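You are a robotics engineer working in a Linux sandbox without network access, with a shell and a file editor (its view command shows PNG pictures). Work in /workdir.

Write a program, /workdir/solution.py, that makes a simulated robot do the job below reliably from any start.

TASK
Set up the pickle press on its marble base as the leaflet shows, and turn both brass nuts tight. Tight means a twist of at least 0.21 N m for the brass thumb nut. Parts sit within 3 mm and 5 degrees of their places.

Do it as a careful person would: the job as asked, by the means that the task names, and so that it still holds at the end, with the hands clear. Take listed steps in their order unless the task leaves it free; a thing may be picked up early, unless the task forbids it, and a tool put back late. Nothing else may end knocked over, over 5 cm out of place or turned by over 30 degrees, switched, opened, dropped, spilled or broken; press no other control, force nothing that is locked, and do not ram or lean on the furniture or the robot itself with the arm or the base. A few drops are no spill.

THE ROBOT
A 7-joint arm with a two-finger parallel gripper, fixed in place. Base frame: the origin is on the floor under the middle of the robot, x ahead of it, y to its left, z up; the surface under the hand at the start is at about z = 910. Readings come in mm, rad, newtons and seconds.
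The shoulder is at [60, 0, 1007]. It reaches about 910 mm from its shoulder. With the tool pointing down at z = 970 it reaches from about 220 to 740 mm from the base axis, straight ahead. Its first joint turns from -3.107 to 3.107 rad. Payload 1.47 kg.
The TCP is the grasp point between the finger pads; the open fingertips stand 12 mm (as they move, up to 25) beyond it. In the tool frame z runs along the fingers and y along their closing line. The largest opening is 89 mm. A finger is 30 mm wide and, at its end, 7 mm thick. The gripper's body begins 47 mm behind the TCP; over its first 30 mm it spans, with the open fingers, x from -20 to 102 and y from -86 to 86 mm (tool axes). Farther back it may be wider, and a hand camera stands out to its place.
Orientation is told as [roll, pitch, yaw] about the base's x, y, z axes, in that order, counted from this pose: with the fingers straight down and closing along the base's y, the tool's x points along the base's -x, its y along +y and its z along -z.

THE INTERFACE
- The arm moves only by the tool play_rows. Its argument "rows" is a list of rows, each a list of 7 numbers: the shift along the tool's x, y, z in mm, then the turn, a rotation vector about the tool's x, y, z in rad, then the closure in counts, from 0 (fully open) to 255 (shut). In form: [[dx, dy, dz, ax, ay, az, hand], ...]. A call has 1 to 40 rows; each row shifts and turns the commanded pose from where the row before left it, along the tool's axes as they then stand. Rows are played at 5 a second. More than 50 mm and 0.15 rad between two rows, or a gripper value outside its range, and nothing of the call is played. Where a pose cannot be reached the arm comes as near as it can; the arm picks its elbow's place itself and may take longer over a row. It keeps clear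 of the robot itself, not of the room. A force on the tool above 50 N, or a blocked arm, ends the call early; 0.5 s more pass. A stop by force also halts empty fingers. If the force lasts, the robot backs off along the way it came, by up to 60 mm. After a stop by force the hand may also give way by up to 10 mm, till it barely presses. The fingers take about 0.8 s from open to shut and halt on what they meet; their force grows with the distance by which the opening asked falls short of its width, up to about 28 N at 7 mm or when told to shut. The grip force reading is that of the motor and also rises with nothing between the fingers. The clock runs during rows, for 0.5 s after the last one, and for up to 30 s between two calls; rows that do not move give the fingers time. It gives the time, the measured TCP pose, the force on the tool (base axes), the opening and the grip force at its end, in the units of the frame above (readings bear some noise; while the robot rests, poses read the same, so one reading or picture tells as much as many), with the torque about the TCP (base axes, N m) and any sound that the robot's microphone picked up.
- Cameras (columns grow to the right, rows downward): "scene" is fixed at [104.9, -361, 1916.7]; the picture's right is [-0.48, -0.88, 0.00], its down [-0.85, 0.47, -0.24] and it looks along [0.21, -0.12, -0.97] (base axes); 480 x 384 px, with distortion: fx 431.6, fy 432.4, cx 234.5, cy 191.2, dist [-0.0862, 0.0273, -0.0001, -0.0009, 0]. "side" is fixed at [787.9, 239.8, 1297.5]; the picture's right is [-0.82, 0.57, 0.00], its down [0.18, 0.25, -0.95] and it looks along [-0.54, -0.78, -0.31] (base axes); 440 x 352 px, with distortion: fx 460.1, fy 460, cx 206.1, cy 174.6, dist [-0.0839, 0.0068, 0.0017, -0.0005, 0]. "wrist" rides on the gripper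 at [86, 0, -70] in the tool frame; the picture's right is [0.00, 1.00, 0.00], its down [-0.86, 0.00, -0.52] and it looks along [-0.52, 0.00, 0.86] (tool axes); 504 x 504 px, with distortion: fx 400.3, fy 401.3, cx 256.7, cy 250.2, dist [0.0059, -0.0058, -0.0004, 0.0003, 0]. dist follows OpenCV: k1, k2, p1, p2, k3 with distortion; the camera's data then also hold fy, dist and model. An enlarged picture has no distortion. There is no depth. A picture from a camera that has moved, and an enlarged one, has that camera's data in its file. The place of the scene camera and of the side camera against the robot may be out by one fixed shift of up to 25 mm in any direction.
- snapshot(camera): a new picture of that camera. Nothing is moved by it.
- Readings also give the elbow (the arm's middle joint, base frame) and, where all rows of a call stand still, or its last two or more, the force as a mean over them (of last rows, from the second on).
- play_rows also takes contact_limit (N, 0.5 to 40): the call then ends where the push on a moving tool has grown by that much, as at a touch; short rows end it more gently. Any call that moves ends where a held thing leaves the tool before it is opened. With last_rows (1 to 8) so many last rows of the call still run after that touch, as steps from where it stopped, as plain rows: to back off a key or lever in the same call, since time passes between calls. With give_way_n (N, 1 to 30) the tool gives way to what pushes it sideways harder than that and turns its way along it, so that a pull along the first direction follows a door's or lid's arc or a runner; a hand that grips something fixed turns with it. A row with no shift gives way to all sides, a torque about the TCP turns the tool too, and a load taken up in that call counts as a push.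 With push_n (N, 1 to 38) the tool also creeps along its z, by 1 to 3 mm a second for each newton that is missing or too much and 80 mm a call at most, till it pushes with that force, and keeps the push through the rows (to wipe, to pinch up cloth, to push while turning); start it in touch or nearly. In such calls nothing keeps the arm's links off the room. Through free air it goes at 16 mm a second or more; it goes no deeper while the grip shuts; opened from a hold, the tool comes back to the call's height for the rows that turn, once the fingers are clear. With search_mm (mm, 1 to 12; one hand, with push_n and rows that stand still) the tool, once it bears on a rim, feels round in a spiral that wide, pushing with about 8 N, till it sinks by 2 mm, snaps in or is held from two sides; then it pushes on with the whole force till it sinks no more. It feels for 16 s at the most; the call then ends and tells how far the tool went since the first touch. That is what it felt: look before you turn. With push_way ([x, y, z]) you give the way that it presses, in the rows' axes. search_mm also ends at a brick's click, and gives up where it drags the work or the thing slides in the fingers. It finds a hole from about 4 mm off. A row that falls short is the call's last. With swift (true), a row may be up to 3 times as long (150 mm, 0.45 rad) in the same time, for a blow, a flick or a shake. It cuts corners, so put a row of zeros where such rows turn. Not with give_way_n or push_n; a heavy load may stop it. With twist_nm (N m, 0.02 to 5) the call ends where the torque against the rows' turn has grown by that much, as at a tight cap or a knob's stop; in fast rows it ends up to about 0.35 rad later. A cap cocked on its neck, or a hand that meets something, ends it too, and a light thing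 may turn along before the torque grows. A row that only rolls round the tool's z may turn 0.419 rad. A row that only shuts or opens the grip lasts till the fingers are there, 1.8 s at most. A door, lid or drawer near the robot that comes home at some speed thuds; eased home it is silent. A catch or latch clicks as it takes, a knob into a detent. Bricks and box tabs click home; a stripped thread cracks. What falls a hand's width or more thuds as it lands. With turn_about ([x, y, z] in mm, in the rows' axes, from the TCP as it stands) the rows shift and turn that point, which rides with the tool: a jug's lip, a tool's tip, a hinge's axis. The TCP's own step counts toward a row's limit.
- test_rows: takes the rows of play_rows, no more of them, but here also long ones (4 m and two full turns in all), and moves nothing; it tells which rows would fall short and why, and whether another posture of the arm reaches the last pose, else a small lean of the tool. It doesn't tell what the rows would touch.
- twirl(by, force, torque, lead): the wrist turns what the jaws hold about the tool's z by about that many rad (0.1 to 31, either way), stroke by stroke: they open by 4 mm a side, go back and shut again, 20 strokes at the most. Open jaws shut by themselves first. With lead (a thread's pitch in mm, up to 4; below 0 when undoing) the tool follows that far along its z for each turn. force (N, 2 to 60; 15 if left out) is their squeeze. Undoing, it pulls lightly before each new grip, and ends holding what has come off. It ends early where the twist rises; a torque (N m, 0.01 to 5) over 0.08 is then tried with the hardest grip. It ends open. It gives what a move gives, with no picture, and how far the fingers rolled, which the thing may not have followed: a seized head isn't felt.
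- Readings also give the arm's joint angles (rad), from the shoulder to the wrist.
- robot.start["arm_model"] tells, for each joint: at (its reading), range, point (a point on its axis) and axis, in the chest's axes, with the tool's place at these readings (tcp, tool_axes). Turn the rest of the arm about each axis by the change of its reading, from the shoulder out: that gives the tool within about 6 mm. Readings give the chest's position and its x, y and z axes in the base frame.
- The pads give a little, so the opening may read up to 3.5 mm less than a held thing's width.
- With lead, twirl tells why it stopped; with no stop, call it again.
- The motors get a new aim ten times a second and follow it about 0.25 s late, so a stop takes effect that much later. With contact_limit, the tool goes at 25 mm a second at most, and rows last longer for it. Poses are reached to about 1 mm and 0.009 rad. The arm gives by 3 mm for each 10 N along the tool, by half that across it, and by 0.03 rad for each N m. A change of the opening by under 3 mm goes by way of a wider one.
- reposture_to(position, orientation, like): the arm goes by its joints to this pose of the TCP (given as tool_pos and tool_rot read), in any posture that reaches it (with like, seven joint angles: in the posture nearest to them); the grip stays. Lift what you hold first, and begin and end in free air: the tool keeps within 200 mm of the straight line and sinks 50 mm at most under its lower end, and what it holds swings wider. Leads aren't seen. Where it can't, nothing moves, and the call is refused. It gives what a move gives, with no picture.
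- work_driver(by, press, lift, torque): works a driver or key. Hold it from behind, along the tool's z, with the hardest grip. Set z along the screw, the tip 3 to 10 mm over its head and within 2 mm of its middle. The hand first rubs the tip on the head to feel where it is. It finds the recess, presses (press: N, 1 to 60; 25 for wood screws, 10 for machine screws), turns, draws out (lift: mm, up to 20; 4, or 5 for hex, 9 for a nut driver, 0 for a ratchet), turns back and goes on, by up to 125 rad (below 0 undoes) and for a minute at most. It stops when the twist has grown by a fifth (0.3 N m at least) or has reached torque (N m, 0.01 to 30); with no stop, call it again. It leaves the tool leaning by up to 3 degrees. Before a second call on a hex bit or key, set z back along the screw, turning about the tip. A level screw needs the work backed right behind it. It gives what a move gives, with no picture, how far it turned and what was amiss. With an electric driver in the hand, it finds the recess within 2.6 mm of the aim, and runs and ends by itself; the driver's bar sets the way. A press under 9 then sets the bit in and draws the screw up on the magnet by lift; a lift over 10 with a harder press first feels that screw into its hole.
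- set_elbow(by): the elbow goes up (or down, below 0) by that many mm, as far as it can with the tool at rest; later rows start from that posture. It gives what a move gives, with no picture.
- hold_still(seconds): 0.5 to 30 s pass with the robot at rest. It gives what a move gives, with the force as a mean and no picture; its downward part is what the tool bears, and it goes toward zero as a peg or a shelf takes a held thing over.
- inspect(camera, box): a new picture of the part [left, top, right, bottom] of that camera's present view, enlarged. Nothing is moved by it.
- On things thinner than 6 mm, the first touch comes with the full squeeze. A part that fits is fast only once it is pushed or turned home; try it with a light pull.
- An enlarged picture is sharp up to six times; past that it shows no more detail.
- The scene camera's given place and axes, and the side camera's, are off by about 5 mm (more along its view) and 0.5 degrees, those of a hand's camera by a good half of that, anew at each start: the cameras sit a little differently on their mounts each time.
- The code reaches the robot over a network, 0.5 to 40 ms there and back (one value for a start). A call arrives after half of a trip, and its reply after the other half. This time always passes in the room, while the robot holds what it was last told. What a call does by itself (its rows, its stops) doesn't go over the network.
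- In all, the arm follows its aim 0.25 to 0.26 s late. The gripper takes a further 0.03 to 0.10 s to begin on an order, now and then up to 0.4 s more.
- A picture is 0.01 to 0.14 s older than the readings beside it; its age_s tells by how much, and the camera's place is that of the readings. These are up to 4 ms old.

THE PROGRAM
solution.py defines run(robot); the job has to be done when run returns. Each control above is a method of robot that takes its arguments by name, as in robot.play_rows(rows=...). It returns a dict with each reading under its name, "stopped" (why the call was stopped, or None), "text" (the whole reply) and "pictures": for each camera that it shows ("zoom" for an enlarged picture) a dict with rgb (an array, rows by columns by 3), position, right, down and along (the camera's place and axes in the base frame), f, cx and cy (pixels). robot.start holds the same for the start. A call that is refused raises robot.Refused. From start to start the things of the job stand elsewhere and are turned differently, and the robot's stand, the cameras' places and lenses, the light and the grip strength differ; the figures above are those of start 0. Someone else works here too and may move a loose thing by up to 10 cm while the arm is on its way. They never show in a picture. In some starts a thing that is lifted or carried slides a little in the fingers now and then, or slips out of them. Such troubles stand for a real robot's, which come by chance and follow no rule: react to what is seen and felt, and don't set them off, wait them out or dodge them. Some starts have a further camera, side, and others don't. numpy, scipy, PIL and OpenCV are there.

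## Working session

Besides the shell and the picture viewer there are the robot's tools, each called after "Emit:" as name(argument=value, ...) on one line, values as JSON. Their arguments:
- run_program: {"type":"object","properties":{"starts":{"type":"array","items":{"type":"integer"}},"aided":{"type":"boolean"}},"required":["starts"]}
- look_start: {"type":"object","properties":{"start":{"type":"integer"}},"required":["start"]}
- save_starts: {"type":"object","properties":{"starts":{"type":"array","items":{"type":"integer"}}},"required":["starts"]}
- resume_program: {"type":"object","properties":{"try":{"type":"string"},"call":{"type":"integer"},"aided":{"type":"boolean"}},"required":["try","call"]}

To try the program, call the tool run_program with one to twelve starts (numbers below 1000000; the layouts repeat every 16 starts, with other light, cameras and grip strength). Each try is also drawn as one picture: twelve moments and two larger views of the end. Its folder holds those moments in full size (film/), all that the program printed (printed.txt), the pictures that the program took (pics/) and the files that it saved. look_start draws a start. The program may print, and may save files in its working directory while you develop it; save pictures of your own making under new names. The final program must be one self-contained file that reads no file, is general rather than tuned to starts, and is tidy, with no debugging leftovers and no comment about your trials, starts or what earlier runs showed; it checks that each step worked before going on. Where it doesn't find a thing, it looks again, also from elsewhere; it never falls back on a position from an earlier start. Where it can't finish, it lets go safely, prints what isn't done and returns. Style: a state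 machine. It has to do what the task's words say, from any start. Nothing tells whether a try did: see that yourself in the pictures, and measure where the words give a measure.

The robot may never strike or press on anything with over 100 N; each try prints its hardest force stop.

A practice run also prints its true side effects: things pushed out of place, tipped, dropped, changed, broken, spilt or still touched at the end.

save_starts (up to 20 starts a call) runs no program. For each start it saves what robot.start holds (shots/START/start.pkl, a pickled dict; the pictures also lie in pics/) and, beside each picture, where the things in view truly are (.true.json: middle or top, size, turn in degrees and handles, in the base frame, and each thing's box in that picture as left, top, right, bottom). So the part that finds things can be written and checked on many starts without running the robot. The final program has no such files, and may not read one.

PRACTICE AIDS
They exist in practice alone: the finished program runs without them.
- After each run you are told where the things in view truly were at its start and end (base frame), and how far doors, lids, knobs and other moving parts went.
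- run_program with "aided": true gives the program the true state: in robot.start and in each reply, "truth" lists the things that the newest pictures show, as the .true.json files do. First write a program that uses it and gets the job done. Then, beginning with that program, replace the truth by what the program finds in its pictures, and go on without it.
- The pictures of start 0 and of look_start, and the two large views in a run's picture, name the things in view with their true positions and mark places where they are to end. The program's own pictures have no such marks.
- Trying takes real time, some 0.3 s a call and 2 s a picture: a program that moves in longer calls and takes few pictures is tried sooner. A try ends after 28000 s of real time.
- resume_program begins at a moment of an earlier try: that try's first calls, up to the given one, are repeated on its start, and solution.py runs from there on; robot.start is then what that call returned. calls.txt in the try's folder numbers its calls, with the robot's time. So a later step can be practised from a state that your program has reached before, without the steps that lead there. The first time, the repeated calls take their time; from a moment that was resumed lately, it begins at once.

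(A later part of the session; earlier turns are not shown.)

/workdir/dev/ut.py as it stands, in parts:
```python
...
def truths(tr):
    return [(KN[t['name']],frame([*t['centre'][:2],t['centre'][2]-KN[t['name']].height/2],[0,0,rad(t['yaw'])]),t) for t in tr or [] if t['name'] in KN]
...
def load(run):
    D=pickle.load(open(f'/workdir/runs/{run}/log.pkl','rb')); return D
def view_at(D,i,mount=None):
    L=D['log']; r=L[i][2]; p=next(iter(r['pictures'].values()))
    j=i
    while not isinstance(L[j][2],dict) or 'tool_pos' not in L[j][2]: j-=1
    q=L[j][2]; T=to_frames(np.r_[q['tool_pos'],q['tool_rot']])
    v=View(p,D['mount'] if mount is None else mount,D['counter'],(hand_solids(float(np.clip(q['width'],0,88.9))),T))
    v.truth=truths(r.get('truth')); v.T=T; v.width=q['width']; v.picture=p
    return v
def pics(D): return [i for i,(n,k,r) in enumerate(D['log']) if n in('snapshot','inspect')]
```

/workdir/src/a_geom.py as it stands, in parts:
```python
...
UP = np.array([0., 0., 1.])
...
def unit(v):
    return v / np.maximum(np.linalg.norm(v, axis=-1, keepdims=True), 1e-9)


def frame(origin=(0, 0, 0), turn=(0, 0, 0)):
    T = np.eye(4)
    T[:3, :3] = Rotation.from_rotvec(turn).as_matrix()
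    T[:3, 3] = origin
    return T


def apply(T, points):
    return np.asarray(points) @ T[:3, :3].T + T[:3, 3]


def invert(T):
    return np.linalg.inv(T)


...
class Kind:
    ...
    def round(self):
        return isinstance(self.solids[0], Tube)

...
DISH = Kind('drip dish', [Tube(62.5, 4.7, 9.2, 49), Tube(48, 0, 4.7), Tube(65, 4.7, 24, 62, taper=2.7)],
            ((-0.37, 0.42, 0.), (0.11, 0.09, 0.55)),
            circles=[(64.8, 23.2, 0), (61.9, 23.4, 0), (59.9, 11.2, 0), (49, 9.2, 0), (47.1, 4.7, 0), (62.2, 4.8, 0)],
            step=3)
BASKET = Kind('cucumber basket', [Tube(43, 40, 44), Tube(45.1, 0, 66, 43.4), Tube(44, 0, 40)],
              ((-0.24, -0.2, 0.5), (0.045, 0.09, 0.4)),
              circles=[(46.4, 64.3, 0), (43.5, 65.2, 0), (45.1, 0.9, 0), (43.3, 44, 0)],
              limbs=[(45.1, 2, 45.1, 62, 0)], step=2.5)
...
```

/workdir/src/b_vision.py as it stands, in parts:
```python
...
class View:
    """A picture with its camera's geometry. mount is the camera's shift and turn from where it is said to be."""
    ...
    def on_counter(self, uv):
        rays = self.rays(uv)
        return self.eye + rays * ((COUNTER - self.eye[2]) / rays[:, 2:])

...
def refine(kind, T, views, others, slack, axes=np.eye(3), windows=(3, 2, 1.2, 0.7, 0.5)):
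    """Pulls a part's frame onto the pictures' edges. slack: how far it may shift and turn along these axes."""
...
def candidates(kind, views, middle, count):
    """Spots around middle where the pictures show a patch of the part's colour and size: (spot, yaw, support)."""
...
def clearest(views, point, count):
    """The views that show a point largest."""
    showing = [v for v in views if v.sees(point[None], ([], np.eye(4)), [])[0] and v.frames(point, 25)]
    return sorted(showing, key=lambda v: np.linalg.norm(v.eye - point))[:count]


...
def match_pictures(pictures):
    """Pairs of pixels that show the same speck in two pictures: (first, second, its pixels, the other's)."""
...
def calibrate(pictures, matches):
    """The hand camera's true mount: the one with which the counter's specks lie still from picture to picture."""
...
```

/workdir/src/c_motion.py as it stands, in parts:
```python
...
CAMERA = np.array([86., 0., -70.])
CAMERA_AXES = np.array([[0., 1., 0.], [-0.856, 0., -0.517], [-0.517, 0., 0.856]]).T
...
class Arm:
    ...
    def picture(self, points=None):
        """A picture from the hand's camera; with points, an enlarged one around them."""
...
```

```bash
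cd /workdir && for f in wrap ut t7 t8 oracle fake t5; do echo "#### $f"; cat dev/$f.py; done; ls runs | tail -30; ls runs/019_start16 | head -30
```

```text
#### wrap


# ======== development recorder ========
import pickle as _pk, time as _tm, traceback as _tb, io as _io, contextlib as _cl
_KN={'press base':BASE,'drip dish':DISH,'cucumber basket':BASKET,'wooden pressing plate':PLATE,'green pressing block':BLOCK,'cross bar':BAR,'brass thumb nut':NUT}
class _Rec:
    def __init__(s,r): s.r=r; s.start=r.start; s.Refused=r.Refused; s.log=[('start',{},r.start)]; s.truth=r.start.get('truth'); s.f=open('trace.txt','w'); s.t=0; s.fits=[]
    def w(s,*a): print(f'{len(s.log)-1:3d} {s.t:5.1f}',*a,file=s.f,flush=True)
    def __getattr__(s,n):
        def call(**k):
            try: r=getattr(s.r,n)(**k)
            except s.Refused as e: s.log.append((n,k,str(e))); s.w('REFUSED',n,e); raise
            s.log.append((n,k,r)); s.t=r.get('time_s',s.t)
            if r.get('pictures'): s.truth=r.get('truth')
            else:
                snd=[l for l in r['text'].split('\n') if 'sound' in l]
                o={a:b for a,b in k.items() if a not in('rows','like','position','orientation')}
                s.w('   ',n[:5],len(k.get('rows',[])) or '',o or '',r.get('tool_pos'),np.round(np.degrees(r.get('tool_rot',0))).astype(int),'F',r.get('mean force',r.get('wrist_force')),'T',r.get('wrist_torque'),'w',r.get('width'),r.get('fingers rolled',''),(r.get('stopped') or '')[:70],snd or '')
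            return r
        return call
def _cmp(rec,kind,T):
    c=apply(T,UP*kind.height/2); ts=[t for t in rec.truth or [] if _KN.get(t['name']) is kind]
    s=f'{kind.name} {np.round(c,1)} yaw {np.degrees(heading(T)):.1f} tilt {np.degrees(tilt(T)):.1f}'
    if ts:
        t=min(ts,key=lambda t:np.linalg.norm(t['centre']-c)); s+=f" ERR {np.round(c-t['centre'],1)} (yaw {t['yaw']:.0f} tilt {t['tilt']})"
    return s
_run=run
def run(robot):
    rec=_Rec(robot); g=globals()
    def wrap(name):
        f=getattr(Job,name)
        def h(self,*a,**k):
            rec.w('==',name,self.part.kind.name); t=_tm.process_time()
            try: return f(self,*a,**k)
            except Trouble as e: rec.w('!! TROUBLE',e); raise
            finally:
                if name=='survey':
                    rec.w('mount',np.round(self.arm.mount[:3],2),np.round(self.arm.mount[3:]*1000,1),'planes',[(np.round(n,3),round(d)) for n,d in self.planes],'cpu',round(_tm.process_time()-t,1))
                    rec.truth=rec.start.get('truth')
                    for p in self.known(): rec.w('  ',_cmp(rec,p.kind,p.T))
                if name=='measure_in_hand': rec.w('  in hand',np.round(self.in_hand[:3,3],1),np.round(self.in_hand[:3,2],3))
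        setattr(Job,name,h)
    for n in _STATES:
        if hasattr(Job,n): wrap(n)
    for n in ('search','find'):
        def mk(n,f):
            def h(kind,*a,**k):
                rec.depth=getattr(rec,'__dict__').get('depth',0)+1
                try: fit=f(kind,*a,**k)
                finally: rec.depth-=1
                if rec.depth==0:
                    rec.w('  ',n,f'e{fit.edges:.2f} c{fit.colour:.2f}',_cmp(rec,kind,fit.T)); rec.fits.append((len(rec.log)-1,n,kind.name,fit.T,fit.edges,fit.colour))
                return fit
            return h
        g[n]=mk(n,g[n])
    job=Job(rec)
    try: (g.get('_main') or (lambda j:j.run()))(job)
    except BaseException: rec.w(_tb.format_exc()); print(_tb.format_exc()[-500:])
    finally: _pk.dump(dict(log=rec.log,fits=rec.fits,mount=job.arm.mount,counter=job.arm.counter,planes=job.planes),open('log.pkl','wb'))
_STATES='survey locate approach take carry set_down let_go check_placed screw recover finish give_up measure_in_hand drag audit start_thread tighten put_down'.split()
#### ut
import sys,pickle,json,time,glob,os
exec(''.join(open(f).read() for f in sorted(glob.glob('/workdir/src/*.py'))))
np.set_printoptions(precision=2,suppress=True,linewidth=200)
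KN={'press base':BASE,'drip dish':DISH,'cucumber basket':BASKET,'wooden pressing plate':PLATE,'green pressing block':BLOCK,'cross bar':BAR,'brass thumb nut':NUT}
def truths(tr):
    return [(KN[t['name']],frame([*t['centre'][:2],t['centre'][2]-KN[t['name']].height/2],[0,0,rad(t['yaw'])]),t) for t in tr or [] if t['name'] in KN]
def overlay(view,items,scale=2,others=()):
    im=cv2.resize(view.rgb[:,:,::-1],None,fx=scale,fy=scale,interpolation=cv2.INTER_CUBIC)
    for k,T in items:
        o=Outline(k,T,view,[(a.solids,b) for a,b in list(items)+list(others) if b is not T])
        for u in view.project(apply(T,o.points)):
            cv2.circle(im,tuple(int(c) for c in np.round((u+.5)*scale-.5)),1,(0,0,255) if k is not NUT else (255,0,0),-1)
    return im
def sheet(name,ims,cols,size):
    ims=[cv2.resize(i,(size,int(size*i.shape[0]/i.shape[1])),interpolation=cv2.INTER_AREA) for i in ims]
    ims=[np.pad(i,((0,size-i.shape[0]),(0,0),(0,0))) for i in ims]
    while len(ims)%cols: ims.append(np.zeros_like(ims[0]))
    cv2.imwrite(name,np.vstack([np.hstack(ims[i:i+cols]) for i in range(0,len(ims),cols)]))
def load(run):
    D=pickle.load(open(f'/workdir/runs/{run}/log.pkl','rb')); return D
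def view_at(D,i,mount=None):
    L=D['log']; r=L[i][2]; p=next(iter(r['pictures'].values()))
    j=i
    while not isinstance(L[j][2],dict) or 'tool_pos' not in L[j][2]: j-=1
    q=L[j][2]; T=to_frames(np.r_[q['tool_pos'],q['tool_rot']])
    v=View(p,D['mount'] if mount is None else mount,D['counter'],(hand_solids(float(np.clip(q['width'],0,88.9))),T))
    v.truth=truths(r.get('truth')); v.T=T; v.width=q['width']; v.picture=p
    return v
def pics(D): return [i for i,(n,k,r) in enumerate(D['log']) if n in('snapshot','inspect')]
#### t7
# survey evaluation
exec(open('/workdir/dev/ut.py').read())
for run in sys.argv[1:]:
    D=load(run); L=D['log']; tr=truths(L[0][2]['truth'])
    P=[i for i in pics(D)]; n=next(j for j,i in enumerate(P) if L[i][0]=='inspect' or view_at(D,i).width<80); V=[view_at(D,i) for i in P[:n]]
    known=[]; out=[]; mid=tr[0][1][:3,3]
    for k in (BASE,DISH,BASKET,PLATE,BLOCK,BAR,NUT,NUT):
        t=time.time(); oth=[(a.solids,b) for a,b in known]
        f=find(k,V,mid,oth,[apply(b,UP*8) for a,b in known if a is k]); known.append((k,f.T))
        T=min((T for a,T,_ in tr if a is k),key=lambda T:np.linalg.norm(T[:3,3]-f.T[:3,3]))
        dy=lambda A:np.degrees((heading(A)-heading(T)+np.pi/2)%np.pi-np.pi/2)
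        out.append(f"{k.name.split()[-1]} e{f.edges:.2f} c{f.colour:.2f} {np.round(f.T[:3,3]-T[:3,3],1)}"+('' if k.round else f' y{dy(f.T):.2f}')+f' {time.time()-t:.0f}s')
    T=tr[0][1]; f=refine(BASE,known[0][1],V,[(a.solids,b) for a,b in known[1:]],FLAT,windows=(1.5,1,.7,.5))
    print(run,' | '.join(out),'\n    base all',f.T[:3,3]-T[:3,3],round(dy(f.T),2),round(f.edges,2),'planes',[(np.round(n,3),round(d)) for n,d in D['planes']],flush=True)
#### t8
# close-up evaluation: repeats the logged tracks and in-hand measurements with the present vision
exec(open('/workdir/dev/ut.py').read())
import re
rng=np.random.default_rng(1)
class R0:
    def __init__(s,st): s.start=st
for run in sys.argv[1:]:
    D=load(run); L=D['log']; job=Job(R0(L[0][2])); job.middle=truths(L[0][2]['truth'])[0][1][:3,3]
    state=None; out={}; world={}
    for line_ in open(f'/workdir/runs/{run}/trace.txt'):
        m=re.match(r'\s*(\d+)\s+\S+ == (\w+) ',line_)
        if m: state=m[2]; continue
        m=re.match(r'\s*(\d+)\s+\S+\s+(?:oracle|search e\S+ c\S+) (\w+ \w+)',line_)
        if not m: continue
        i=int(m[1]); v=view_at(D,i); kind=next(k for k in KN.values() if k.name==m[2])
        if (i,kind) in world: continue
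        world[i,kind]=1
        ts=[x for x in v.truth if x[0] is kind]
        if not ts: continue
        k,T,t=min(ts,key=lambda x:np.linalg.norm(x[1][:3,3]-v.T[:3,3]))
        job.parts=[Part(a,T=b) for a,b,_ in v.truth if a is not BASE]; job.base.T=next((b for a,b,_ in v.truth if a is BASE),None)
        part=job.part=job.base if kind is BASE else next(p for p in job.parts if p.T is T)
        job.arm.reading=next(r for n,a,r in L[i::-1] if isinstance(r,dict) and 'tool_pos' in r); job.arm.look=lambda *a:v
        t0=time.time()
        if state=='measure_in_hand' and kind is not BASE:
            slip=rng.choice([0,0,7,14]); job.in_hand=frame([rng.normal(0,1),0,-slip])@invert(v.T)@T
            if not GRIPS[kind].rim: job.in_hand[1,3]=0
            fits=[]; real=search
            def search(*a,**k): fits.append(real(*a,**k)); return fits[-1]
            try: job.measure_in_hand(); f=next(f for f in fits if f.T is part.T)
            except Trouble: f=fits[0]
            search=real; tag='hand'
        else:
            part.T=frame(np.r_[rng.normal(0,2,2),0])@T; f=job.track(part,v); tag='base' if kind is BASE else state[:5]
        e=apply(f.T,UP*k.height/2)-t['centre']; dy=np.degrees((heading(f.T)-heading(T)+np.pi/2)%np.pi-np.pi/2)
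        s=f"{i} e{f.edges:.2f} c{f.colour:.2f} {e[0]:.1f},{e[1]:.1f},{e[2]:.1f}"+('' if k.round else f' y{dy:.1f}')+('' if k is BASE else f' t{np.degrees(tilt(f.T)):.1f}/{t["tilt"]}')
        if tag=='hand' and not GRIPS[k].rim: s+=f' Y{(invert(v.T)@f.T)[1,3]:.1f}/{(invert(v.T)@T)[1,3]:.1f}'
        bad=not f.good or np.abs(e).max()>2.2 or abs(np.degrees(tilt(f.T))-t['tilt'])>2.5
        out.setdefault(k.name,[]).append(('**' if bad else '')+tag[0]+s)
    print(run)
    for k,o in out.items(): print('  ',k.split()[-1],' | '.join(o),flush=True)
#### oracle
def _main(job):
    rec=job.robot; g=globals(); real=g['search']
    def pool(kind):
        for n,k,r in rec.log[::-1]:
            if isinstance(r,dict):
                for t in r.get('truth') or []:
                    if _KN.get(t['name']) is kind: yield t
    def made(kind,t,R=None):
        T=frame(turn=UP*rad(t['yaw'])) if R is None else R.copy()
        if R is not None and t['tilt']<3:
            d=(rad(t['yaw'])-heading(R)+np.pi/2)%np.pi-np.pi/2
            T=frame(turn=UP*(heading(R)+(0 if kind.round else d)))
        T[:3,3]=t['centre']-T[:3,2]*kind.height/2
        return Fit(T,.9,.9)
    def search_(kind,seeds,*a,**k):
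        c=apply(seeds[0],UP*kind.height/2)
        ts=[t for t in rec.truth or [] if _KN.get(t['name']) is kind and np.linalg.norm(t['centre']-c)<25]
        if not ts: return Fit(seeds[0]) if kind is not BASE else Fit(seeds[0],.9,.9)
        f=made(kind,ts[0],seeds[0]); rec.w('   oracle',_cmp(rec,kind,f.T),'moved',np.round(apply(f.T,UP*kind.height/2)-c,1)); return f
    def find_(kind,views,middle,others,taken=()):
        for t in pool(kind):
            if all(np.linalg.norm(t['centre'][:2]-q[:2])>20 for q in taken): return made(kind,t)
        return Fit(np.eye(4))
    g['search'],g['find']=search_,find_
    job.run()
#### fake
# kinematic stand-in for the robot with oracle vision: checks planning and clearances
exec(open('/workdir/dev/ut.py').read())
import traceback
PLUG={**{s:(-53,-562) for s in (0,1,2,3,4,8,14)},**{s:(-53,-491) for s in (5,7,9,10)},11:(-123,-562),13:(-159,-597),12:(260,-385),15:(260,-385),6:(562,-53)}
def layout(s):
    seen={}
    for f in glob.glob(f'/workdir/shots/{s}/**/*.true.json',recursive=True):
        j=json.load(open(f))
        for t in (j if isinstance(j,list) else j.get('things',j)): seen[(t['name'],tuple(t['centre']))]=t
    a=rad({12:0,15:0,6:45}.get(s,-45)); v=np.array([np.cos(a),np.sin(a),0]); u=np.array([np.sin(a),-np.cos(a),0])
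    plug=np.r_[PLUG[s],1060]; leaf=plug-384.5*u+459.6*v-5*UP; n=-v*np.cos(rad(18))+UP*np.sin(rad(18))
    return [[k,T] for k,T,t in truths(list(seen.values()))],[(-u,-u@plug-13),(n,n@leaf+21)],u,v
class Fake:
    class Refused(Exception): pass
    def __init__(s,n,verbose=False):
        s.things,s.planes,s.u,s.v=layout(n); s.start=pickle.load(open(f'/workdir/shots/{n}/start.pkl','rb'))
        s.T=to_frames(np.r_[s.start['tool_pos'],s.start['tool_rot']]); s.yaw=Arm(s).pose[5]; s.w=88.8; s.held=None; s.t=0; s.calls=0; s.npic=0
        s.min={}; s.state=''; s.verbose=verbose; s.hook=None; s.rest={id(t):t[1][2,3] for t in s.things}
    def reply(s,stopped=None,**k):
        p=to_pose(s.T,s.yaw); s.yaw=p[5]; b=bearing(p); s.calls+=1; s.t+=0.5
        if abs(p[5]-b-np.pi)>rad(172): print('   WRIST LIMIT',s.state,np.degrees(p[5]-b))
        if s.hook: s.hook(s)
        return dict(tool_pos=list(p[:3]),tool_rot=list(p[3:]),width=s.w,stopped=stopped,text='',wrist_force=[0,0,0],wrist_torque=[0,0,0],**{'mean force':[0,0,0],'joint angles':[b,0,0,0,0,0,np.pi+b-p[5]]},**k)
    def base(s): return next(T for k,T in s.things if k is BASE)
    def floor(s,th):
        k,T=th; l=apply(invert(s.base()),T[:3,3])
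        if k is NUT and np.hypot(abs(l[0])-POST_X,l[1])<3: return COUNTER+149.5
        if np.hypot(*l[:2])<4: return COUNTER+{DISH:24,BASKET:29,PLATE:73.5,BLOCK:84.5,BAR:125}.get(k,0)
        return COUNTER
    def check(s,guarded):
        H=apply(s.T,hand_points(round(s.w))); worst=(min((H@n-o).min() for n,o in s.planes),'plane')
        worst=min(worst,(H[:,2].min()-COUNTER,'counter'))
        for th in s.things:
            if th is s.held: continue
            if np.linalg.norm(th[1][:2,3]-s.T[:2,3])>330: continue
            L=apply(invert(th[1]),H); d=min(so.distance(L).min() for so in th[0].solids)
            if not(s.state in('take','screw','let_go','drag') and th[0] is s.job.part.kind): worst=min(worst,(d,th[0].name))
        if s.held and not guarded and s.state not in('take',):
            P=apply(s.held[1],s.held[0].surface(4))
            worst=min(worst,(min((P@n-o).min() for n,o in s.planes),'held-plane'))
            for th in s.things:
                if th is not s.held and np.linalg.norm(th[1][:2,3]-s.T[:2,3])<330:
                    L=apply(invert(th[1]),P); worst=min(worst,(min(so.distance(L).min() for so in th[0].solids),'held-'+th[0].name))
        key=(s.state,s.job.part.kind.name)
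        if worst<s.min.get(key,(99,)): s.min[key]=worst
    def goto(s,T,guarded=False):
        if stretch(to_pose(T))>648.5: print('   SHORT',s.state,s.job.part.kind.name,to_pose(T)[:3]); return 'short'
        a,b=to_pose(s.T,s.yaw),to_pose(T,s.yaw)
        for p in line(a,b,0.3 if guarded and s.held else 12)[1:]:
            N=to_frames(p)
            if s.held:
                P=N@s.rel
                if guarded and P[2,3]<s.floor([s.held[0],P]) and P[2,3]<s.held[1][2,3]: return 'touch'
                s.held[1]=P
            s.T=N; s.yaw=p[5]
            if not guarded: s.check(False)
        if guarded: s.check(True)
    def grip(s,c):
        w=FULL_OPENING*(1-c/255)
        if s.held and w>s.w+0.5: s.held=None
        if not s.held and w<s.w-0.5:
            for th in s.things:
                g=GRIPS.get(th[0]); l=apply(invert(th[1]),s.T[:3,3]+s.T[:3,2]*tip_length(s.w))
                if g and w<g.width and -6<l[2]<th[0].height and (abs(np.hypot(*l[:2])-g.rim)<8 if th[0].round else abs(l[0])<100 and abs(l[1])<6):
                    s.held=th; s.rel=invert(s.T)@th[1]
                    if th[0] is BAR:
                        y=s.rel[:3,1]*np.sign(s.rel[1,1]); c=apply(s.rel,UP*9); r=np.cross(y,[0,1,0])
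                        s.rel=about(c,unit(r)*np.arcsin(np.linalg.norm(r)))@s.rel; s.rel[1,3]-=c[1]
        s.w=GRIPS[s.held[0]].width if s.held else w
    def play_rows(s,rows,contact_limit=None,**k):
        assert 1<=len(rows)<=40
        for r in rows:
            assert np.linalg.norm(r[:3])<=50 and np.linalg.norm(r[3:6])<=0.15+1e-9,r
            s.t+=max(0.2,np.linalg.norm(r[:3])/25 if contact_limit else 0)
            s.grip(r[6]); x=s.goto(s.T@frame(r[:3],r[3:6]),contact_limit is not None)
            if x=='touch': return s.reply("the force on the tool changed; on the row's line")
            if x: break
        return s.reply()
    def reposture_to(s,position,orientation,like):
        if s.goto(to_frames(np.r_[position,orientation])): raise s.Refused('short')
        return s.reply()
    def hold_still(s,seconds): s.t+=seconds; return s.reply()
    def twirl(s,**k):
        if s.held: s.held[1]=frame(-UP*6.5)@s.held[1]
        s.held=None; s.w=44; s.t+=100; s.T=frame(-UP*3.5)@s.T
        return s.reply('the twist at the wrist rose',**{'fingers rolled':32})
    def pic(s):
        s.npic+=1; A=s.T[:3,:3]@CAMERA_AXES
        return dict(s.start['pictures']['wrist'],position=apply(s.T,CAMERA),right=A[:,0],down=A[:,1],along=A[:,2])
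    def snapshot(s,camera): return dict(pictures={camera:s.pic() if camera=='wrist' else s.start['pictures'][camera]})
    def inspect(s,camera,box): return dict(pictures={'zoom':s.pic()})
def oracle(F):
    g=globals()
    def fit(th): return Fit(frame(np.random.normal(0,.15,3)*[1,1,th[0] is not BASE])@th[1],.9,.9)
    def search(kind,seeds,*a,**k):
        th=min((t for t in F.things if t[0] is kind),key=lambda t:np.linalg.norm(t[1][:3,3]-seeds[0][:3,3]))
        return fit(th) if np.linalg.norm(th[1][:3,3]-seeds[0][:3,3])<20 else Fit(seeds[0])
    def find(kind,views,middle,others,taken=(),**k):
        for th in F.things:
            c=apply(th[1],UP*kind.height/2)
            if th[0] is kind and all(np.linalg.norm(c[:2]-t[:2])>20 for t in taken) and any(v.frames(c,10) for v in views): return fit(th)
        return Fit(np.eye(4))
    g.update(search=search,find=find,calibrate=lambda *a:np.zeros(6),match_pictures=lambda *a:[],triangulate=lambda *a:None,steep_planes=lambda *a:F.planes,counter_colour=lambda *a:np.zeros(3))
def play(n,hook=None,verbose=False):
    F=Fake(n); oracle(F); F.hook=hook; job=F.job=Job(F); t0=time.time()
    for name in 'survey locate approach take carry set_down let_go check_placed screw recover finish give_up drag audit put_down'.split():
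        if hasattr(job,name):
            def mk(name,f):
                def h(*a,**k):
                    F.state=name; t=time.time()
                    try: return f(*a,**k)
                    finally:
                        if verbose or time.time()-t>6: print('   ',name,job.part.kind.name,to_pose(F.T,F.yaw)[:3],np.degrees(to_pose(F.T,F.yaw)[3:]),'aside' if job.aside is not None else '',f'{time.time()-t:.1f}s')
                return h
            setattr(job,name,mk(name,getattr(job,name)))
    try: job.run()
    except Exception: traceback.print_exc()
    print(f'layout {n}: sim {F.t:.0f}s calls {F.calls} pics {F.npic} cpu {time.time()-t0:.0f}s; tight:',[(k[0],k[1].split()[-1],round(float(v[0]),1),v[1].split()[-1]) for k,v in F.min.items() if v[0]<5],flush=True)
    return F
if __name__=='__main__':
    for n in [int(a) for a in sys.argv[1:] if a!='-v']: play(n,verbose='-v' in sys.argv)
#### t5
# bundle adjustment of the models' circles, limbs and box edges
exec(open('/workdir/dev/ut.py').read())
runs=sys.argv[1:]
K=[DISH,BASKET,PLATE,BLOCK,NUT,BAR,BASE]
def groups(k):
    g=sorted({(r,z) for r,z,x in k.circles}); l=sorted({l[:4] for l in k.limbs}); return g,l
def jac(k,P,A):
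    g,l=groups(k); n=2*len(g)+2*len(l)+(0 if k.round else 4); J=np.zeros((len(P),3,n)); lab=np.full(len(P),-1)
    for r,z,x in k.circles:
        d=(P-[x,0,0])*[1,1,0]; m=(abs(np.linalg.norm(d,axis=1)-r)<1e-6)&(abs(P[:,2]-z)<1e-6); j=g.index((r,z))
        J[m,:,2*j]=unit(d[m]); J[m,2,2*j+1]=1; lab[m]=j
    for r0,z0,r1,z1,x in k.limbs:
        d=(P-[x,0,0])*[1,1,0]; s=(P[:,2]-z0)/(z1-z0); m=(abs(np.linalg.norm(d,axis=1)-r0-s*(r1-r0))<1e-4)&(s>0)&(s<1)&(abs(A[:,2])>.9); j=len(g)+l.index((r0,z0,r1,z1))
        J[m,:,2*j]=unit(d[m])*(1-s[m,None]); J[m,:,2*j+1]=unit(d[m])*s[m,None]; lab[m]=j
    if not k.round:
        m=lab<0; b=k.solids[0]
        for a in (0,1): J[m,a,n-4+a]=np.sign(P[m,a])*(abs(abs(P[m,a])-b.high[a])<1e-6)
        J[m,2,n-2]=abs(P[m,2]-b.low[2])<1e-6; J[m,2,n-1]=abs(P[m,2]-b.high[2])<1e-6
        lab[m]=len(g)+len(l)+np.where(abs(P[m,2]-b.high[2])<1e-6,0,1)
    return J,lab
obs={k:[] for k in K}
for run in runs:
    D=load(run)
    for i in pics(D):
        v=view_at(D,i)
        for k,T,t in v.truth:
            c=apply(T,UP*k.height/2)
            if t['tilt']>0 or not v.frames(c,10) or v.pixel(c)>(0.8 if k in (BASE,DISH,BASKET,BAR) else 0.4): continue
            oth=[(a.solids,b) for a,b,_ in v.truth if b is not T]
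            f=refine(k,T,[v],oth,[.5,.5,.3,.002,.002,.005],windows=(1,.7,.5))
            o=Outline(k,f.T,v,oth)
            if len(o.points)<40: continue
            pts,ac,found,clear=o.nearest_edges(f.T,0.7)
            Jm,lab=jac(k,o.points,o.along); Jm=np.einsum('pa,pan->pn',ac@f.T[:3,:3],Jm)
            obs[k].append((np.c_[ac,np.cross(pts-c,ac)],Jm,found,clear,lab,f.T[:3,3]-T[:3,3],np.hypot(.15,.6*o.pixel),f.edges))
for k in K:
    g,l=groups(k); n=obs[k][0][1].shape[1]; m=np.zeros(n); ps=[np.zeros(6)]*len(obs[k]); pr=1/np.square([.4,.4,.3,.003,.003,.005])
    for it in range(12):
        H=np.eye(n)/4; b=np.zeros(n); res=[]
        for q,(Jp,Jm,f,cl,lab,d,no,e) in enumerate(obs[k]):
            r=f-Jp@ps[q]-Jm@m; w=.1*cl/no**2/(1+(r/(no*1.3))**2); res.append(r)
            A=np.linalg.inv((Jp.T*w)@Jp+np.diag(pr)); B=(Jp.T*w)@Jm; bp=(Jp.T*w)@f-pr*np.r_[d,0,0,0]
            H+=(Jm.T*w)@Jm-B.T@A@B; b+=(Jm.T*w)@f-B.T@A@bp; ps[q]=A@(bp-B@m)
        m=np.linalg.solve(H,b)
    lab=np.concatenate([o[4] for o in obs[k]]); hit=np.concatenate([o[3]/(1+(r/(2.5*o[6]))**4) for o,r in zip(obs[k],res)])
    off=np.array([o[5]+p[:3] for o,p in zip(obs[k],ps)])
    print(k.name,len(obs[k]),'edges',np.percentile([o[7] for o in obs[k]],[5,50]),'offset',off.mean(0),off.std(0))
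    for j,c in enumerate(g+l):
        s=lab==j; new=np.add(c,m[2*j:2*j+2]) if j<len(g) else np.array([c[0]+m[2*j],c[2]+m[2*j+1]])
        if s.any(): print('   ',c,'->',new,'n',s.sum(),'hit',round(hit[s].mean(),2))
    if not k.round: print('    box',m[-4:],[(int((lab==j).sum()),round(float(hit[lab==j].mean()),2)) for j in (len(g+l),len(g+l)+1)])
004_start3
005_start3
006_start3
007_start3
008_start3
009_start3
010_start3
011_start6
012_start3
013_start3
014_start3
015_start3
016_start0
016_start1
016_start4
016_start5
016_start8
016_start9
017_start0
017_start1
017_start2
017_start3
018_start0
018_start1
018_start2
018_start3
019_start16
019_start18
019_start21
019_start28
calls.txt
film
film.png
log.pkl
pics
printed.txt
solution.py
trace.txt
```

View /workdir/start0/pics/000_scene.png

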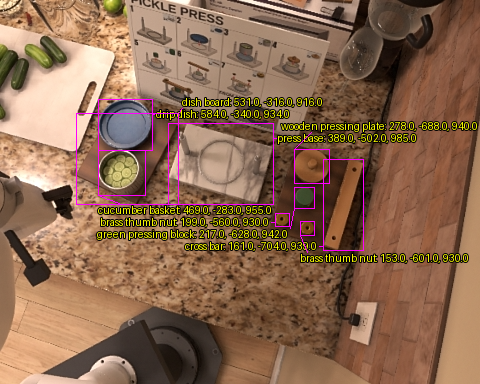

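```bash
cd /workdir && cat > dev/t9.py <<'EOF'
exec(open('/workdir/dev/ut.py').read())
for run in sys.argv[1:]:
    D=load(run); print(run,'mount',D['mount'][:3],D['mount'][3:]*1000)
    a=[];b=[]
    for i in pics(D):
        v=view_at(D,i); p=v.picture
        a.append(apply(invert(v.T),p['position'])); b.append(np.array(p['position'])-apply(v.T,CAMERA))
    a=np.array(a);b=np.array(b)
    print(' tool frame',a.mean(0),a.std(0),' world',b.mean(0),b.std(0))
    L=D['log']; print(' chest',L[0][2].get('chest position'),L[50][2].get('chest position'),L[0][2].get('chest axes'))
EOF
python dev/t9.py 019_start16 019_start18 019_start21 019_start28; time python dev/t7.py 019_start16 019_start18 019_start21 019_start28
```

```text
019_start16 mount [-0.36 -0.13 -3.7 ] [ 3.27 -3.28  1.83]
 tool frame [ 86.37   0.21 -69.95] [0.69 0.43 0.16]  world [ 0.01  0.85 -0.09] [0.21 0.27 0.15]
 chest [-0.1, -0.1, 1007.0] [-0.1, -0.1, 1007.0] [[1.0, 0.0002, 0.0], [-0.0002, 1.0, 0.0], [0.0, 0.0, 1.0]]
019_start18 mount [-0.3  -1.61  1.49] [ 1.81 -7.24  6.03]
 tool frame [ 86.3    0.   -69.88] [0.64 0.64 0.19]  world [ 0.79  0.44 -0.11] [0.23 0.19 0.2 ]
 chest [-0.1, 0.1, 1007.0] [-0.1, 0.1, 1007.0] [[1.0, 0.0002, 0.0], [-0.0002, 1.0, 0.0], [0.0, 0.0, 1.0]]
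019_start21 mount [0.99 0.71 1.22] [3.34 3.71 2.17]
 tool frame [ 85.82  -0.25 -69.83] [0.55 0.48 0.13]  world [-0.49 -0.54 -0.17] [0.21 0.24 0.12]
 chest [0.0, -0.0, 1007.0] [0.0, -0.0, 1007.0] [[1.0, 0.0002, 0.0], [-0.0002, 1.0, 0.0], [0.0, 0.0, 1.0]]
019_start28 mount [ 0.15 -1.22  3.73] [ 1.45 -0.71  0.75]
 tool frame [ 86.07   0.5  -69.92] [0.41 0.44 0.16]  world [-0.56  0.45 -0.09] [0.25 0.19 0.16]
 chest [-0.4, -0.1, 1007.1] [0.0, -0.1, 1007.1] [[1.0, -0.0002, 0.0], [0.0002, 1.0, 0.0], [0.0, 0.0, 1.0]]
019_start16 base e0.80 c0.88 [ 0.2  1.2 -0. ] y-0.08 3s | dish e0.82 c0.71 [0.8 0.5 0.5] 2s | basket e0.59 c0.84 [16.   2.8 -7.3] 5s | plate e0.89 c0.86 [0.1 1.  0.5] 2s | block e0.96 c0.85 [ 0.7  0.6 -0. ] 2s | bar e0.93 c0.94 [-0.2  1.1 -0.2] y-0.25 6s | nut e0.92 c0.94 [ 0.9  1.6 -0.7] 2s | nut e0.91 c0.92 [ 0.6  1.6 -0.5] 2s 
    base all [ 0.4   1.05 -0.17] -0.05 0.78 planes [(array([-0.67,  0.67,  0.33]), -403), (array([0.71, 0.71, 0.  ]), -448)]
019_start18 base e0.77 c0.89 [ 1.   0.4 -0. ] y-0.37 2s | dish e0.84 c0.72 [ 1.9 -0.1 -0.6] 2s | basket e0.63 c0.83 [ 19.5   0.4 -12.5] 5s | plate e0.84 c0.86 [ 0.8  0.3 -0.3] 1s | block e0.96 c0.84 [ 0.8  0.  -0.7] 1s | bar e0.93 c0.96 [ 0.1  0.7 -1.1] y0.56 4s | nut e0.89 c0.84 [ 1.2  1.1 -1.5] 2s | nut e0.90 c0.91 [ 1.   1.  -1.5] 2s 
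    base all [ 1.02  0.2  -0.07] -0.37 0.73 planes [(array([ 0.71,  0.7 , -0.  ]), -443)]
019_start21 base e0.80 c0.86 [-0.7 -0.7 -0.1] y-0.22 3s | dish e0.88 c0.73 [-0.5 -0.7  0.5] 3s | basket e0.57 c0.82 [ 22.3   8.8 -13.1] 4s | plate e0.89 c0.88 [-0.2 -0.1  0.4] 1s | block e0.95 c0.83 [-0.2 -0.4 -0.1] 2s | bar e0.95 c0.93 [-0.3 -0.6 -0. ] y-0.00 5s | nut e0.93 c0.93 [-0.6 -0.  -0.7] 2s | nut e0.92 c0.92 [-0.2 -0.7 -0.9] 2s 
    base all [-0.22 -1.07 -0.2 ] -0.03 0.79 planes [(array([0.71, 0.7 , 0.  ]), -398), (array([-0.67,  0.68,  0.3 ]), -393)]
019_start28 base e0.79 c0.88 [-0.8  0.3 -0. ] y0.11 3s | dish e0.64 c0.78 [ 6.1  5.6 -5.2] 4s | basket e0.56 c0.87 [  8.2  16.6 -12.5] 4s | plate e0.84 c0.85 [-1.1  0.3  0.9] 2s | block e0.96 c0.86 [-0.7  0.1  0.6] 2s | bar e0.93 c0.96 [-1.2  0.3  0.6] y0.03 6s | nut e0.91 c0.91 [-1.   0.4 -0.3] 3s | nut e0.90 c0.94 [-1.1  0.5  0. ] 2s 
    base all [-0.86  0.32 -0.16] 0.09 0.77 planes [(array([0., 1., 0.]), -399), (array([-0.94,  0.  ,  0.33]), -311)]
real	1m37.261s
user	1m34.739s
sys	0m4.160s
```

```bash
cd /workdir && cat > dev/t10.py <<'EOF'
exec(open('/workdir/dev/ut.py').read())
for run in sys.argv[1:]:
    D=load(run); L=D['log']; tr=truths(L[0][2]['truth'])
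    P=[i for i in pics(D)]; n=next(j for j,i in enumerate(P) if L[i][0]=='inspect' or view_at(D,i).width<80); V=[view_at(D,i) for i in P[:n]]
    mid=tr[0][1][:3,3]
    for k in (DISH,BASKET):
        T=next(T for a,T,_ in tr if a is k); oth=[(a.solids,b) for a,b,_ in tr if b is not T]
        print(run,k.name,T[:3,3],[(c[0]-T[:2,3],c[2]) for c in candidates(k,V,mid,5)])
        near=clearest(V,T[:3,3]+UP*k.height/2,4); f=refine(k,T,near,oth,[10,10,8,.01,.01,.1]); print('   from truth',f.edges,f.colour,f.T[:3,3]-T[:3,3],[np.round(unit(v.eye-T[:3,3]),2) for v in near])
    # is the picture offset a function of position?
    X=[];Y=[]
    for i in P:
        v=view_at(D,i); X.append(np.r_[1,(v.T[:3,3]-mid)/200,v.T[:2,0]]); Y.append(np.array(v.picture['position'])-apply(v.T,CAMERA))
    X=np.array(X);Y=np.array(Y); c=np.linalg.lstsq(X,Y,rcond=None)[0]; print(c.T,(Y-X@c).std(0))
    R=[Rotation.from_matrix(np.stack([view_at(D,i).picture[k] for k in('right','down','along')],1)@(view_at(D,i).T[:3,:3]@CAMERA_AXES).T).as_rotvec()*1000 for i in P]; print('rot',np.mean(R,0),np.std(R,0))
EOF
python dev/t10.py 019_start16 019_start18 019_start21 019_start28
```

```text
019_start16 drip dish [ 584. -340.  922.] [(array([10., -2.]), np.float64(922.0)), (array([-119., -353.]), np.float64(910.0)), (array([ -89., -332.]), np.float64(910.0)), (array([ -53., -380.]), np.float64(910.0)), (array([-431.,  166.]), np.float64(922.0))]
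   from truth 0.8563499564220058 0.7837749639993764 [0.81 0.54 0.56] [array([-0.72, -0.2 ,  0.67]), array([-0.52,  0.11,  0.85]), array([-0.8 ,  0.04,  0.6 ])]
019_start16 cucumber basket [ 469. -283.  922.] [(array([14.,  4.]), np.float64(932.0)), (array([479., 208.]), np.float64(910.0)), (array([416., 169.]), np.float64(932.0)), (array([446., 181.]), np.float64(922.0)), (array([374., 130.]), np.float64(910.0))]
   from truth 0.8849996410767978 0.8566348573561472 [0.04 1.1  1.24] [array([-0.5 , -0.4 ,  0.77]), array([-0.66, -0.1 ,  0.74]), array([-0.28, -0.03,  0.96]), array([-0.64,  0.09,  0.76])]
[[ 0.14  0.07  0.02 -0.05  0.28 -0.05]
 [ 0.73 -0.06 -0.01  0.08  0.    0.25]
 [-0.04  0.07 -0.02 -0.02  0.   -0.03]] [0.16 0.18 0.15]
rot [ 0.71 -0.89 -0.35] [0.64 0.71 0.56]
019_start18 drip dish [ 594. -370.  922.] [(array([ 7., -4.]), np.float64(922.0)), (array([-137., -343.]), np.float64(910.0)), (array([ -77., -382.]), np.float64(910.0))]
   from truth 0.8623720681991405 0.785384947017185 [ 1.79 -0.1  -0.57] [array([-0.78,  0.06,  0.62]), array([-0.52,  0.25,  0.82]), array([-0.81,  0.25,  0.53]), array([-0.73,  0.24,  0.64])]
019_start18 cucumber basket [ 454. -300.  922.] [(array([12.,  1.]), np.float64(932.0)), (array([384., 298.]), np.float64(910.0)), (array([459., 217.]), np.float64(922.0)), (array([348., 283.]), np.float64(922.0)), (array([321., 271.]), np.float64(932.0))]
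   from truth 0.8668492092853507 0.831118671527875 [0.66 1.02 0.89] [array([-0.59, -0.13,  0.8 ]), array([-0.23,  0.11,  0.97]), array([-0.7 ,  0.15,  0.7 ]), array([-0.6 ,  0.14,  0.78])]
[[ 0.8  -0.05  0.05 -0.04  0.23  0.08]
 [ 0.41  0.04 -0.1   0.03  0.01  0.27]
 [-0.06 -0.04  0.03 -0.07  0.01 -0.09]] [0.11 0.14 0.19]
rot [ 1.55 -0.41 -0.7 ] [0.6  0.59 0.63]
019_start21 drip dish [ 594. -300.  922.] [(array([ 6., -4.]), np.float64(922.0)), (array([-144., -331.]), np.float64(910.0)), (array([ -96., -373.]), np.float64(910.0))]
   from truth 0.8799091440712985 0.7305656227326798 [-0.57 -0.66  0.54] [array([-0.48,  0.09,  0.87]), array([-0.74, -0.14,  0.65]), array([-0.81,  0.09,  0.58]), array([-0.74,  0.13,  0.66])]
019_start21 cucumber basket [ 499. -182.  922.] [(array([17.,  7.]), np.float64(932.0)), (array([449., 181.]), np.float64(910.0)), (array([401., 151.]), np.float64(922.0)), (array([377., 136.]), np.float64(932.0)), (array([338., 244.]), np.float64(910.0))]
   from truth 0.8942234903327169 0.8363457711526102 [-0.66 -1.71  1.05] [array([-0.27, -0.22,  0.94]), array([-0.55, -0.46,  0.7 ]), array([-0.71, -0.2 ,  0.67]), array([-0.65, -0.1 ,  0.76])]
[[-0.52 -0.07  0.1  -0.02  0.26 -0.01]
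 [-0.7  -0.01 -0.08 -0.02  0.01  0.3 ]
 [-0.14  0.07  0.03  0.01  0.06 -0.05]] [0.15 0.16 0.11]
rot [-0.58 -1.03 -0.77] [0.61 0.55 0.62]
019_start28 drip dish [582. 208. 922.] [(array([6., 6.]), np.float64(932.0)), (array([108., 171.]), np.float64(910.0)), (array([ 117., -339.]), np.float64(910.0))]
   from truth 0.856689886382687 0.8339431111530591 [-0.82  0.36 -0.51] [array([-0.42, -0.64,  0.64]), array([-0.41, -0.31,  0.86]), array([-0.63, -0.54,  0.56])]
019_start28 cucumber basket [467. 150. 922.] [(array([ 7., 13.]), np.float64(932.0)), (array([127., 379.]), np.float64(910.0)), (array([205., 313.]), np.float64(910.0)), (array([ 31., 373.]), np.float64(922.0)), (array([412., 295.]), np.float64(910.0))]
   from truth 0.8765014536884825 0.8869221753592095 [-1.11  0.03  0.4 ] [array([-0.17, -0.6 ,  0.78]), array([-0.15, -0.19,  0.97]), array([-0.48, -0.52,  0.71]), array([-0.36, -0.32,  0.88])]
[[-0.39  0.15  0.07 -0.02  0.29  0.05]
 [ 0.27 -0.21 -0.09  0.18 -0.13  0.07]
 [-0.12 -0.1   0.03  0.02 -0.07  0.04]] [0.18 0.14 0.15]
rot [-1.47  0.3   0.54] [0.59 0.61 0.68]
```

```bash
cd /workdir && cat > dev/t11.py <<'EOF'
exec(open('/workdir/dev/ut.py').read())
for run in sys.argv[1:]:
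    D=load(run); L=D['log']; tr=truths(L[0][2]['truth'])
    P=[i for i in pics(D)]; n=next(j for j,i in enumerate(P) if L[i][0]=='inspect' or view_at(D,i).width<80); V=[view_at(D,i) for i in P[:n]]
    pictures=[v.picture for v in V]; matches=match_pictures(pictures)
    ax=lambda p:np.stack([p[k] for k in('right','down','along')],1)
    dp=np.mean([np.array(v.picture['position'])-apply(v.T,CAMERA) for v in V],0)
    dr=np.mean([Rotation.from_matrix(ax(v.picture)@(v.T[:3,:3]@CAMERA_AXES).T).as_rotvec() for v in V],0)
    mk=lambda p,pos,A:dict(p,position=pos,right=A[:,0],down=A[:,1],along=A[:,2])
    opts={'pic':pictures,'pic-shift':[mk(p,p['position']-dp,ax(p)) for p in pictures],
      'pic-both':[mk(p,p['position']-dp,frame(turn=-dr)[:3,:3]@ax(p)) for p in pictures],
      'reading':[mk(v.picture,apply(v.T,CAMERA),v.T[:3,:3]@CAMERA_AXES) for v in V]}
    print(run,dp,dr*1000)
    for name,ps in opts.items():
        m=calibrate(ps,matches); W=[View(p,m,D['counter'],v.hand) for p,v in zip(ps,V)]
        g=np.vstack([(W[i].on_counter(a)-W[j].on_counter(b))[:,:2] for i,j,a,b in matches]); g=np.linalg.norm(g,axis=1); g=g[g<2]
        E=[]
        for k,T,t in tr:
            oth=[(a.solids,b) for a,b,_ in tr if b is not T]
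            f=refine(k,T,clearest(W,T[:3,3]+UP*k.height/2,4),oth,[10,10,8,.01,.01,.1]); E.append(f.T[:3,3]-T[:3,3])
        print('  ',name,m[:3],m[3:]*1000,'res',round(np.median(g),3),len(g),'err',np.mean(E,0),np.std(E,0))
print(V[0].picture['position'],V[0].picture['right'],L[1][2]['tool_rot'])
EOF
python dev/t11.py 019_start16 019_start18 019_start21 019_start28 018_start0 018_start1
```

```text
019_start16 [-0.01  0.94 -0.14] [ 0.69 -1.18 -0.08]
   pic [-0.36 -0.13 -3.7 ] [ 3.27 -3.28  1.83] res 0.273 10161 err [0.46 1.05 0.04] [0.37 0.35 0.65]
   pic-shift [-0.36 -0.24 -3.62] [ 3.11 -3.3   1.89] res 0.291 10158 err [0.47 0.12 0.12] [0.37 0.36 0.63]
   pic-both [-0.56 -0.36 -3.66] [ 2.76 -2.82  2.15] res 0.277 10161 err [ 0.14 -0.13  0.23] [0.37 0.39 0.52]
   reading [-0.39  0.36 -3.54] [ 5.77 -3.18  2.11] res 0.356 10158 err [-0.05  0.2   0.08] [0.33 0.32 0.5 ]
019_start18 [ 0.72  0.44 -0.19] [ 1.69 -0.61 -0.72]
   pic [-0.3  -1.61  1.49] [ 1.81 -7.24  6.03] res 0.416 8256 err [ 0.88  0.31 -0.83] [0.47 0.54 0.96]
   pic-shift [-0.31 -1.69  1.59] [ 1.79 -7.22  6.03] res 0.384 8259 err [ 0.19 -0.06 -0.69] [0.44 0.47 0.88]
   pic-both [-0.46 -1.56  1.55] [ 2.14 -7.04  6.53] res 0.34 8273 err [ 0.11 -0.39 -0.25] [0.43 0.48 0.65]
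   reading [-0.7  -2.06  1.48] [ 1.37 -5.71  6.08] res 0.312 8280 err [ 0.38 -0.1  -0.18] [0.37 0.5  0.58]
019_start21 [-0.52 -0.7  -0.17] [-0.24 -1.02 -0.7 ]
   pic [0.99 0.71 1.22] [3.34 3.71 2.17] res 0.282 7540 err [-0.39 -0.6  -0.07] [0.18 0.5  0.68]
   pic-shift [1.   0.51 1.32] [2.98 3.66 2.18] res 0.298 7539 err [0.11 0.11 0.02] [0.19 0.52 0.71]
   pic-both [0.95 0.41 1.26] [2.63 3.58 2.64] res 0.278 7541 err [-0.14  0.17 -0.04] [0.21 0.47 0.66]
   reading [0.53 0.29 0.68] [2.28 5.39 1.1 ] res 0.367 7536 err [ 0.13 -0.12 -0.11] [0.29 0.46 0.6 ]
019_start28 [-0.61  0.68 -0.01] [-2.    0.06  0.3 ]
   pic [ 0.15 -1.22  3.73] [ 1.45 -0.71  0.75] res 0.346 6922 err [-0.96  0.29  0.15] [0.17 0.14 0.53]
   pic-shift [ 0.14 -1.23  3.74] [ 1.43 -0.71  0.75] res 0.347 6922 err [-0.38 -0.4   0.17] [0.19 0.15 0.54]
   pic-both [ 0.44 -1.21  3.69] [ 1.41 -1.37  0.34] res 0.325 6919 err [-0.38  0.21  0.07] [0.18 0.14 0.51]
   reading [-0.49 -1.03  3.93] [3.39 1.37 0.87] res 0.36 6930 err [-0.39  0.26 -0.34] [0.19 0.19 0.53]
018_start0 [ 0.49  0.19 -0.16] [-0.08 -0.48 -1.34]
   pic [1.86 2.86 2.39] [-2.71  3.51  1.63] res 0.323 9992 err [ 0.61 -0.4  -0.34] [0.48 0.51 0.55]
   pic-shift [1.88 2.76 2.48] [-2.8   3.45  1.63] res 0.302 9991 err [ 0.12 -0.57 -0.26] [0.47 0.5  0.55]
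   pic-both [1.84 2.7  2.41] [-3.06  3.17  2.37] res 0.318 10002 err [ 0.1  -0.56 -0.24] [0.44 0.54 0.56]
   reading [1.74 1.79 2.46] [-4.9   2.67  2.21] res 0.346 9943 err [ 0.12 -0.18  0.17] [0.38 0.45 0.38]
018_start1 [ 0.9   0.18 -0.14] [0.23 0.02 0.55]
   pic [-2.16 -0.27 -2.51] [4.12 0.68 3.21] res 0.365 9950 err [ 1.2  -0.1  -0.54] [0.41 0.51 0.69]
   pic-shift [-2.16 -0.42 -2.42] [3.86 0.68 3.26] res 0.347 9951 err [ 0.29 -0.27 -0.46] [0.4  0.51 0.7 ]
   pic-both [-2.19 -0.4  -2.4 ] [3.93 0.91 2.98] res 0.342 9950 err [ 0.25 -0.33 -0.43] [0.41 0.5  0.67]
   reading [-1.6  -0.43 -2.57] [ 3.85 -0.52  2.06] res 0.393 9952 err [ 0.18 -0.33 -0.29] [0.35 0.54 0.55]
[ 188.7 -227.3 1290.1] [0.56 0.83 0.  ] [0.0, 0.0, 0.0]
```

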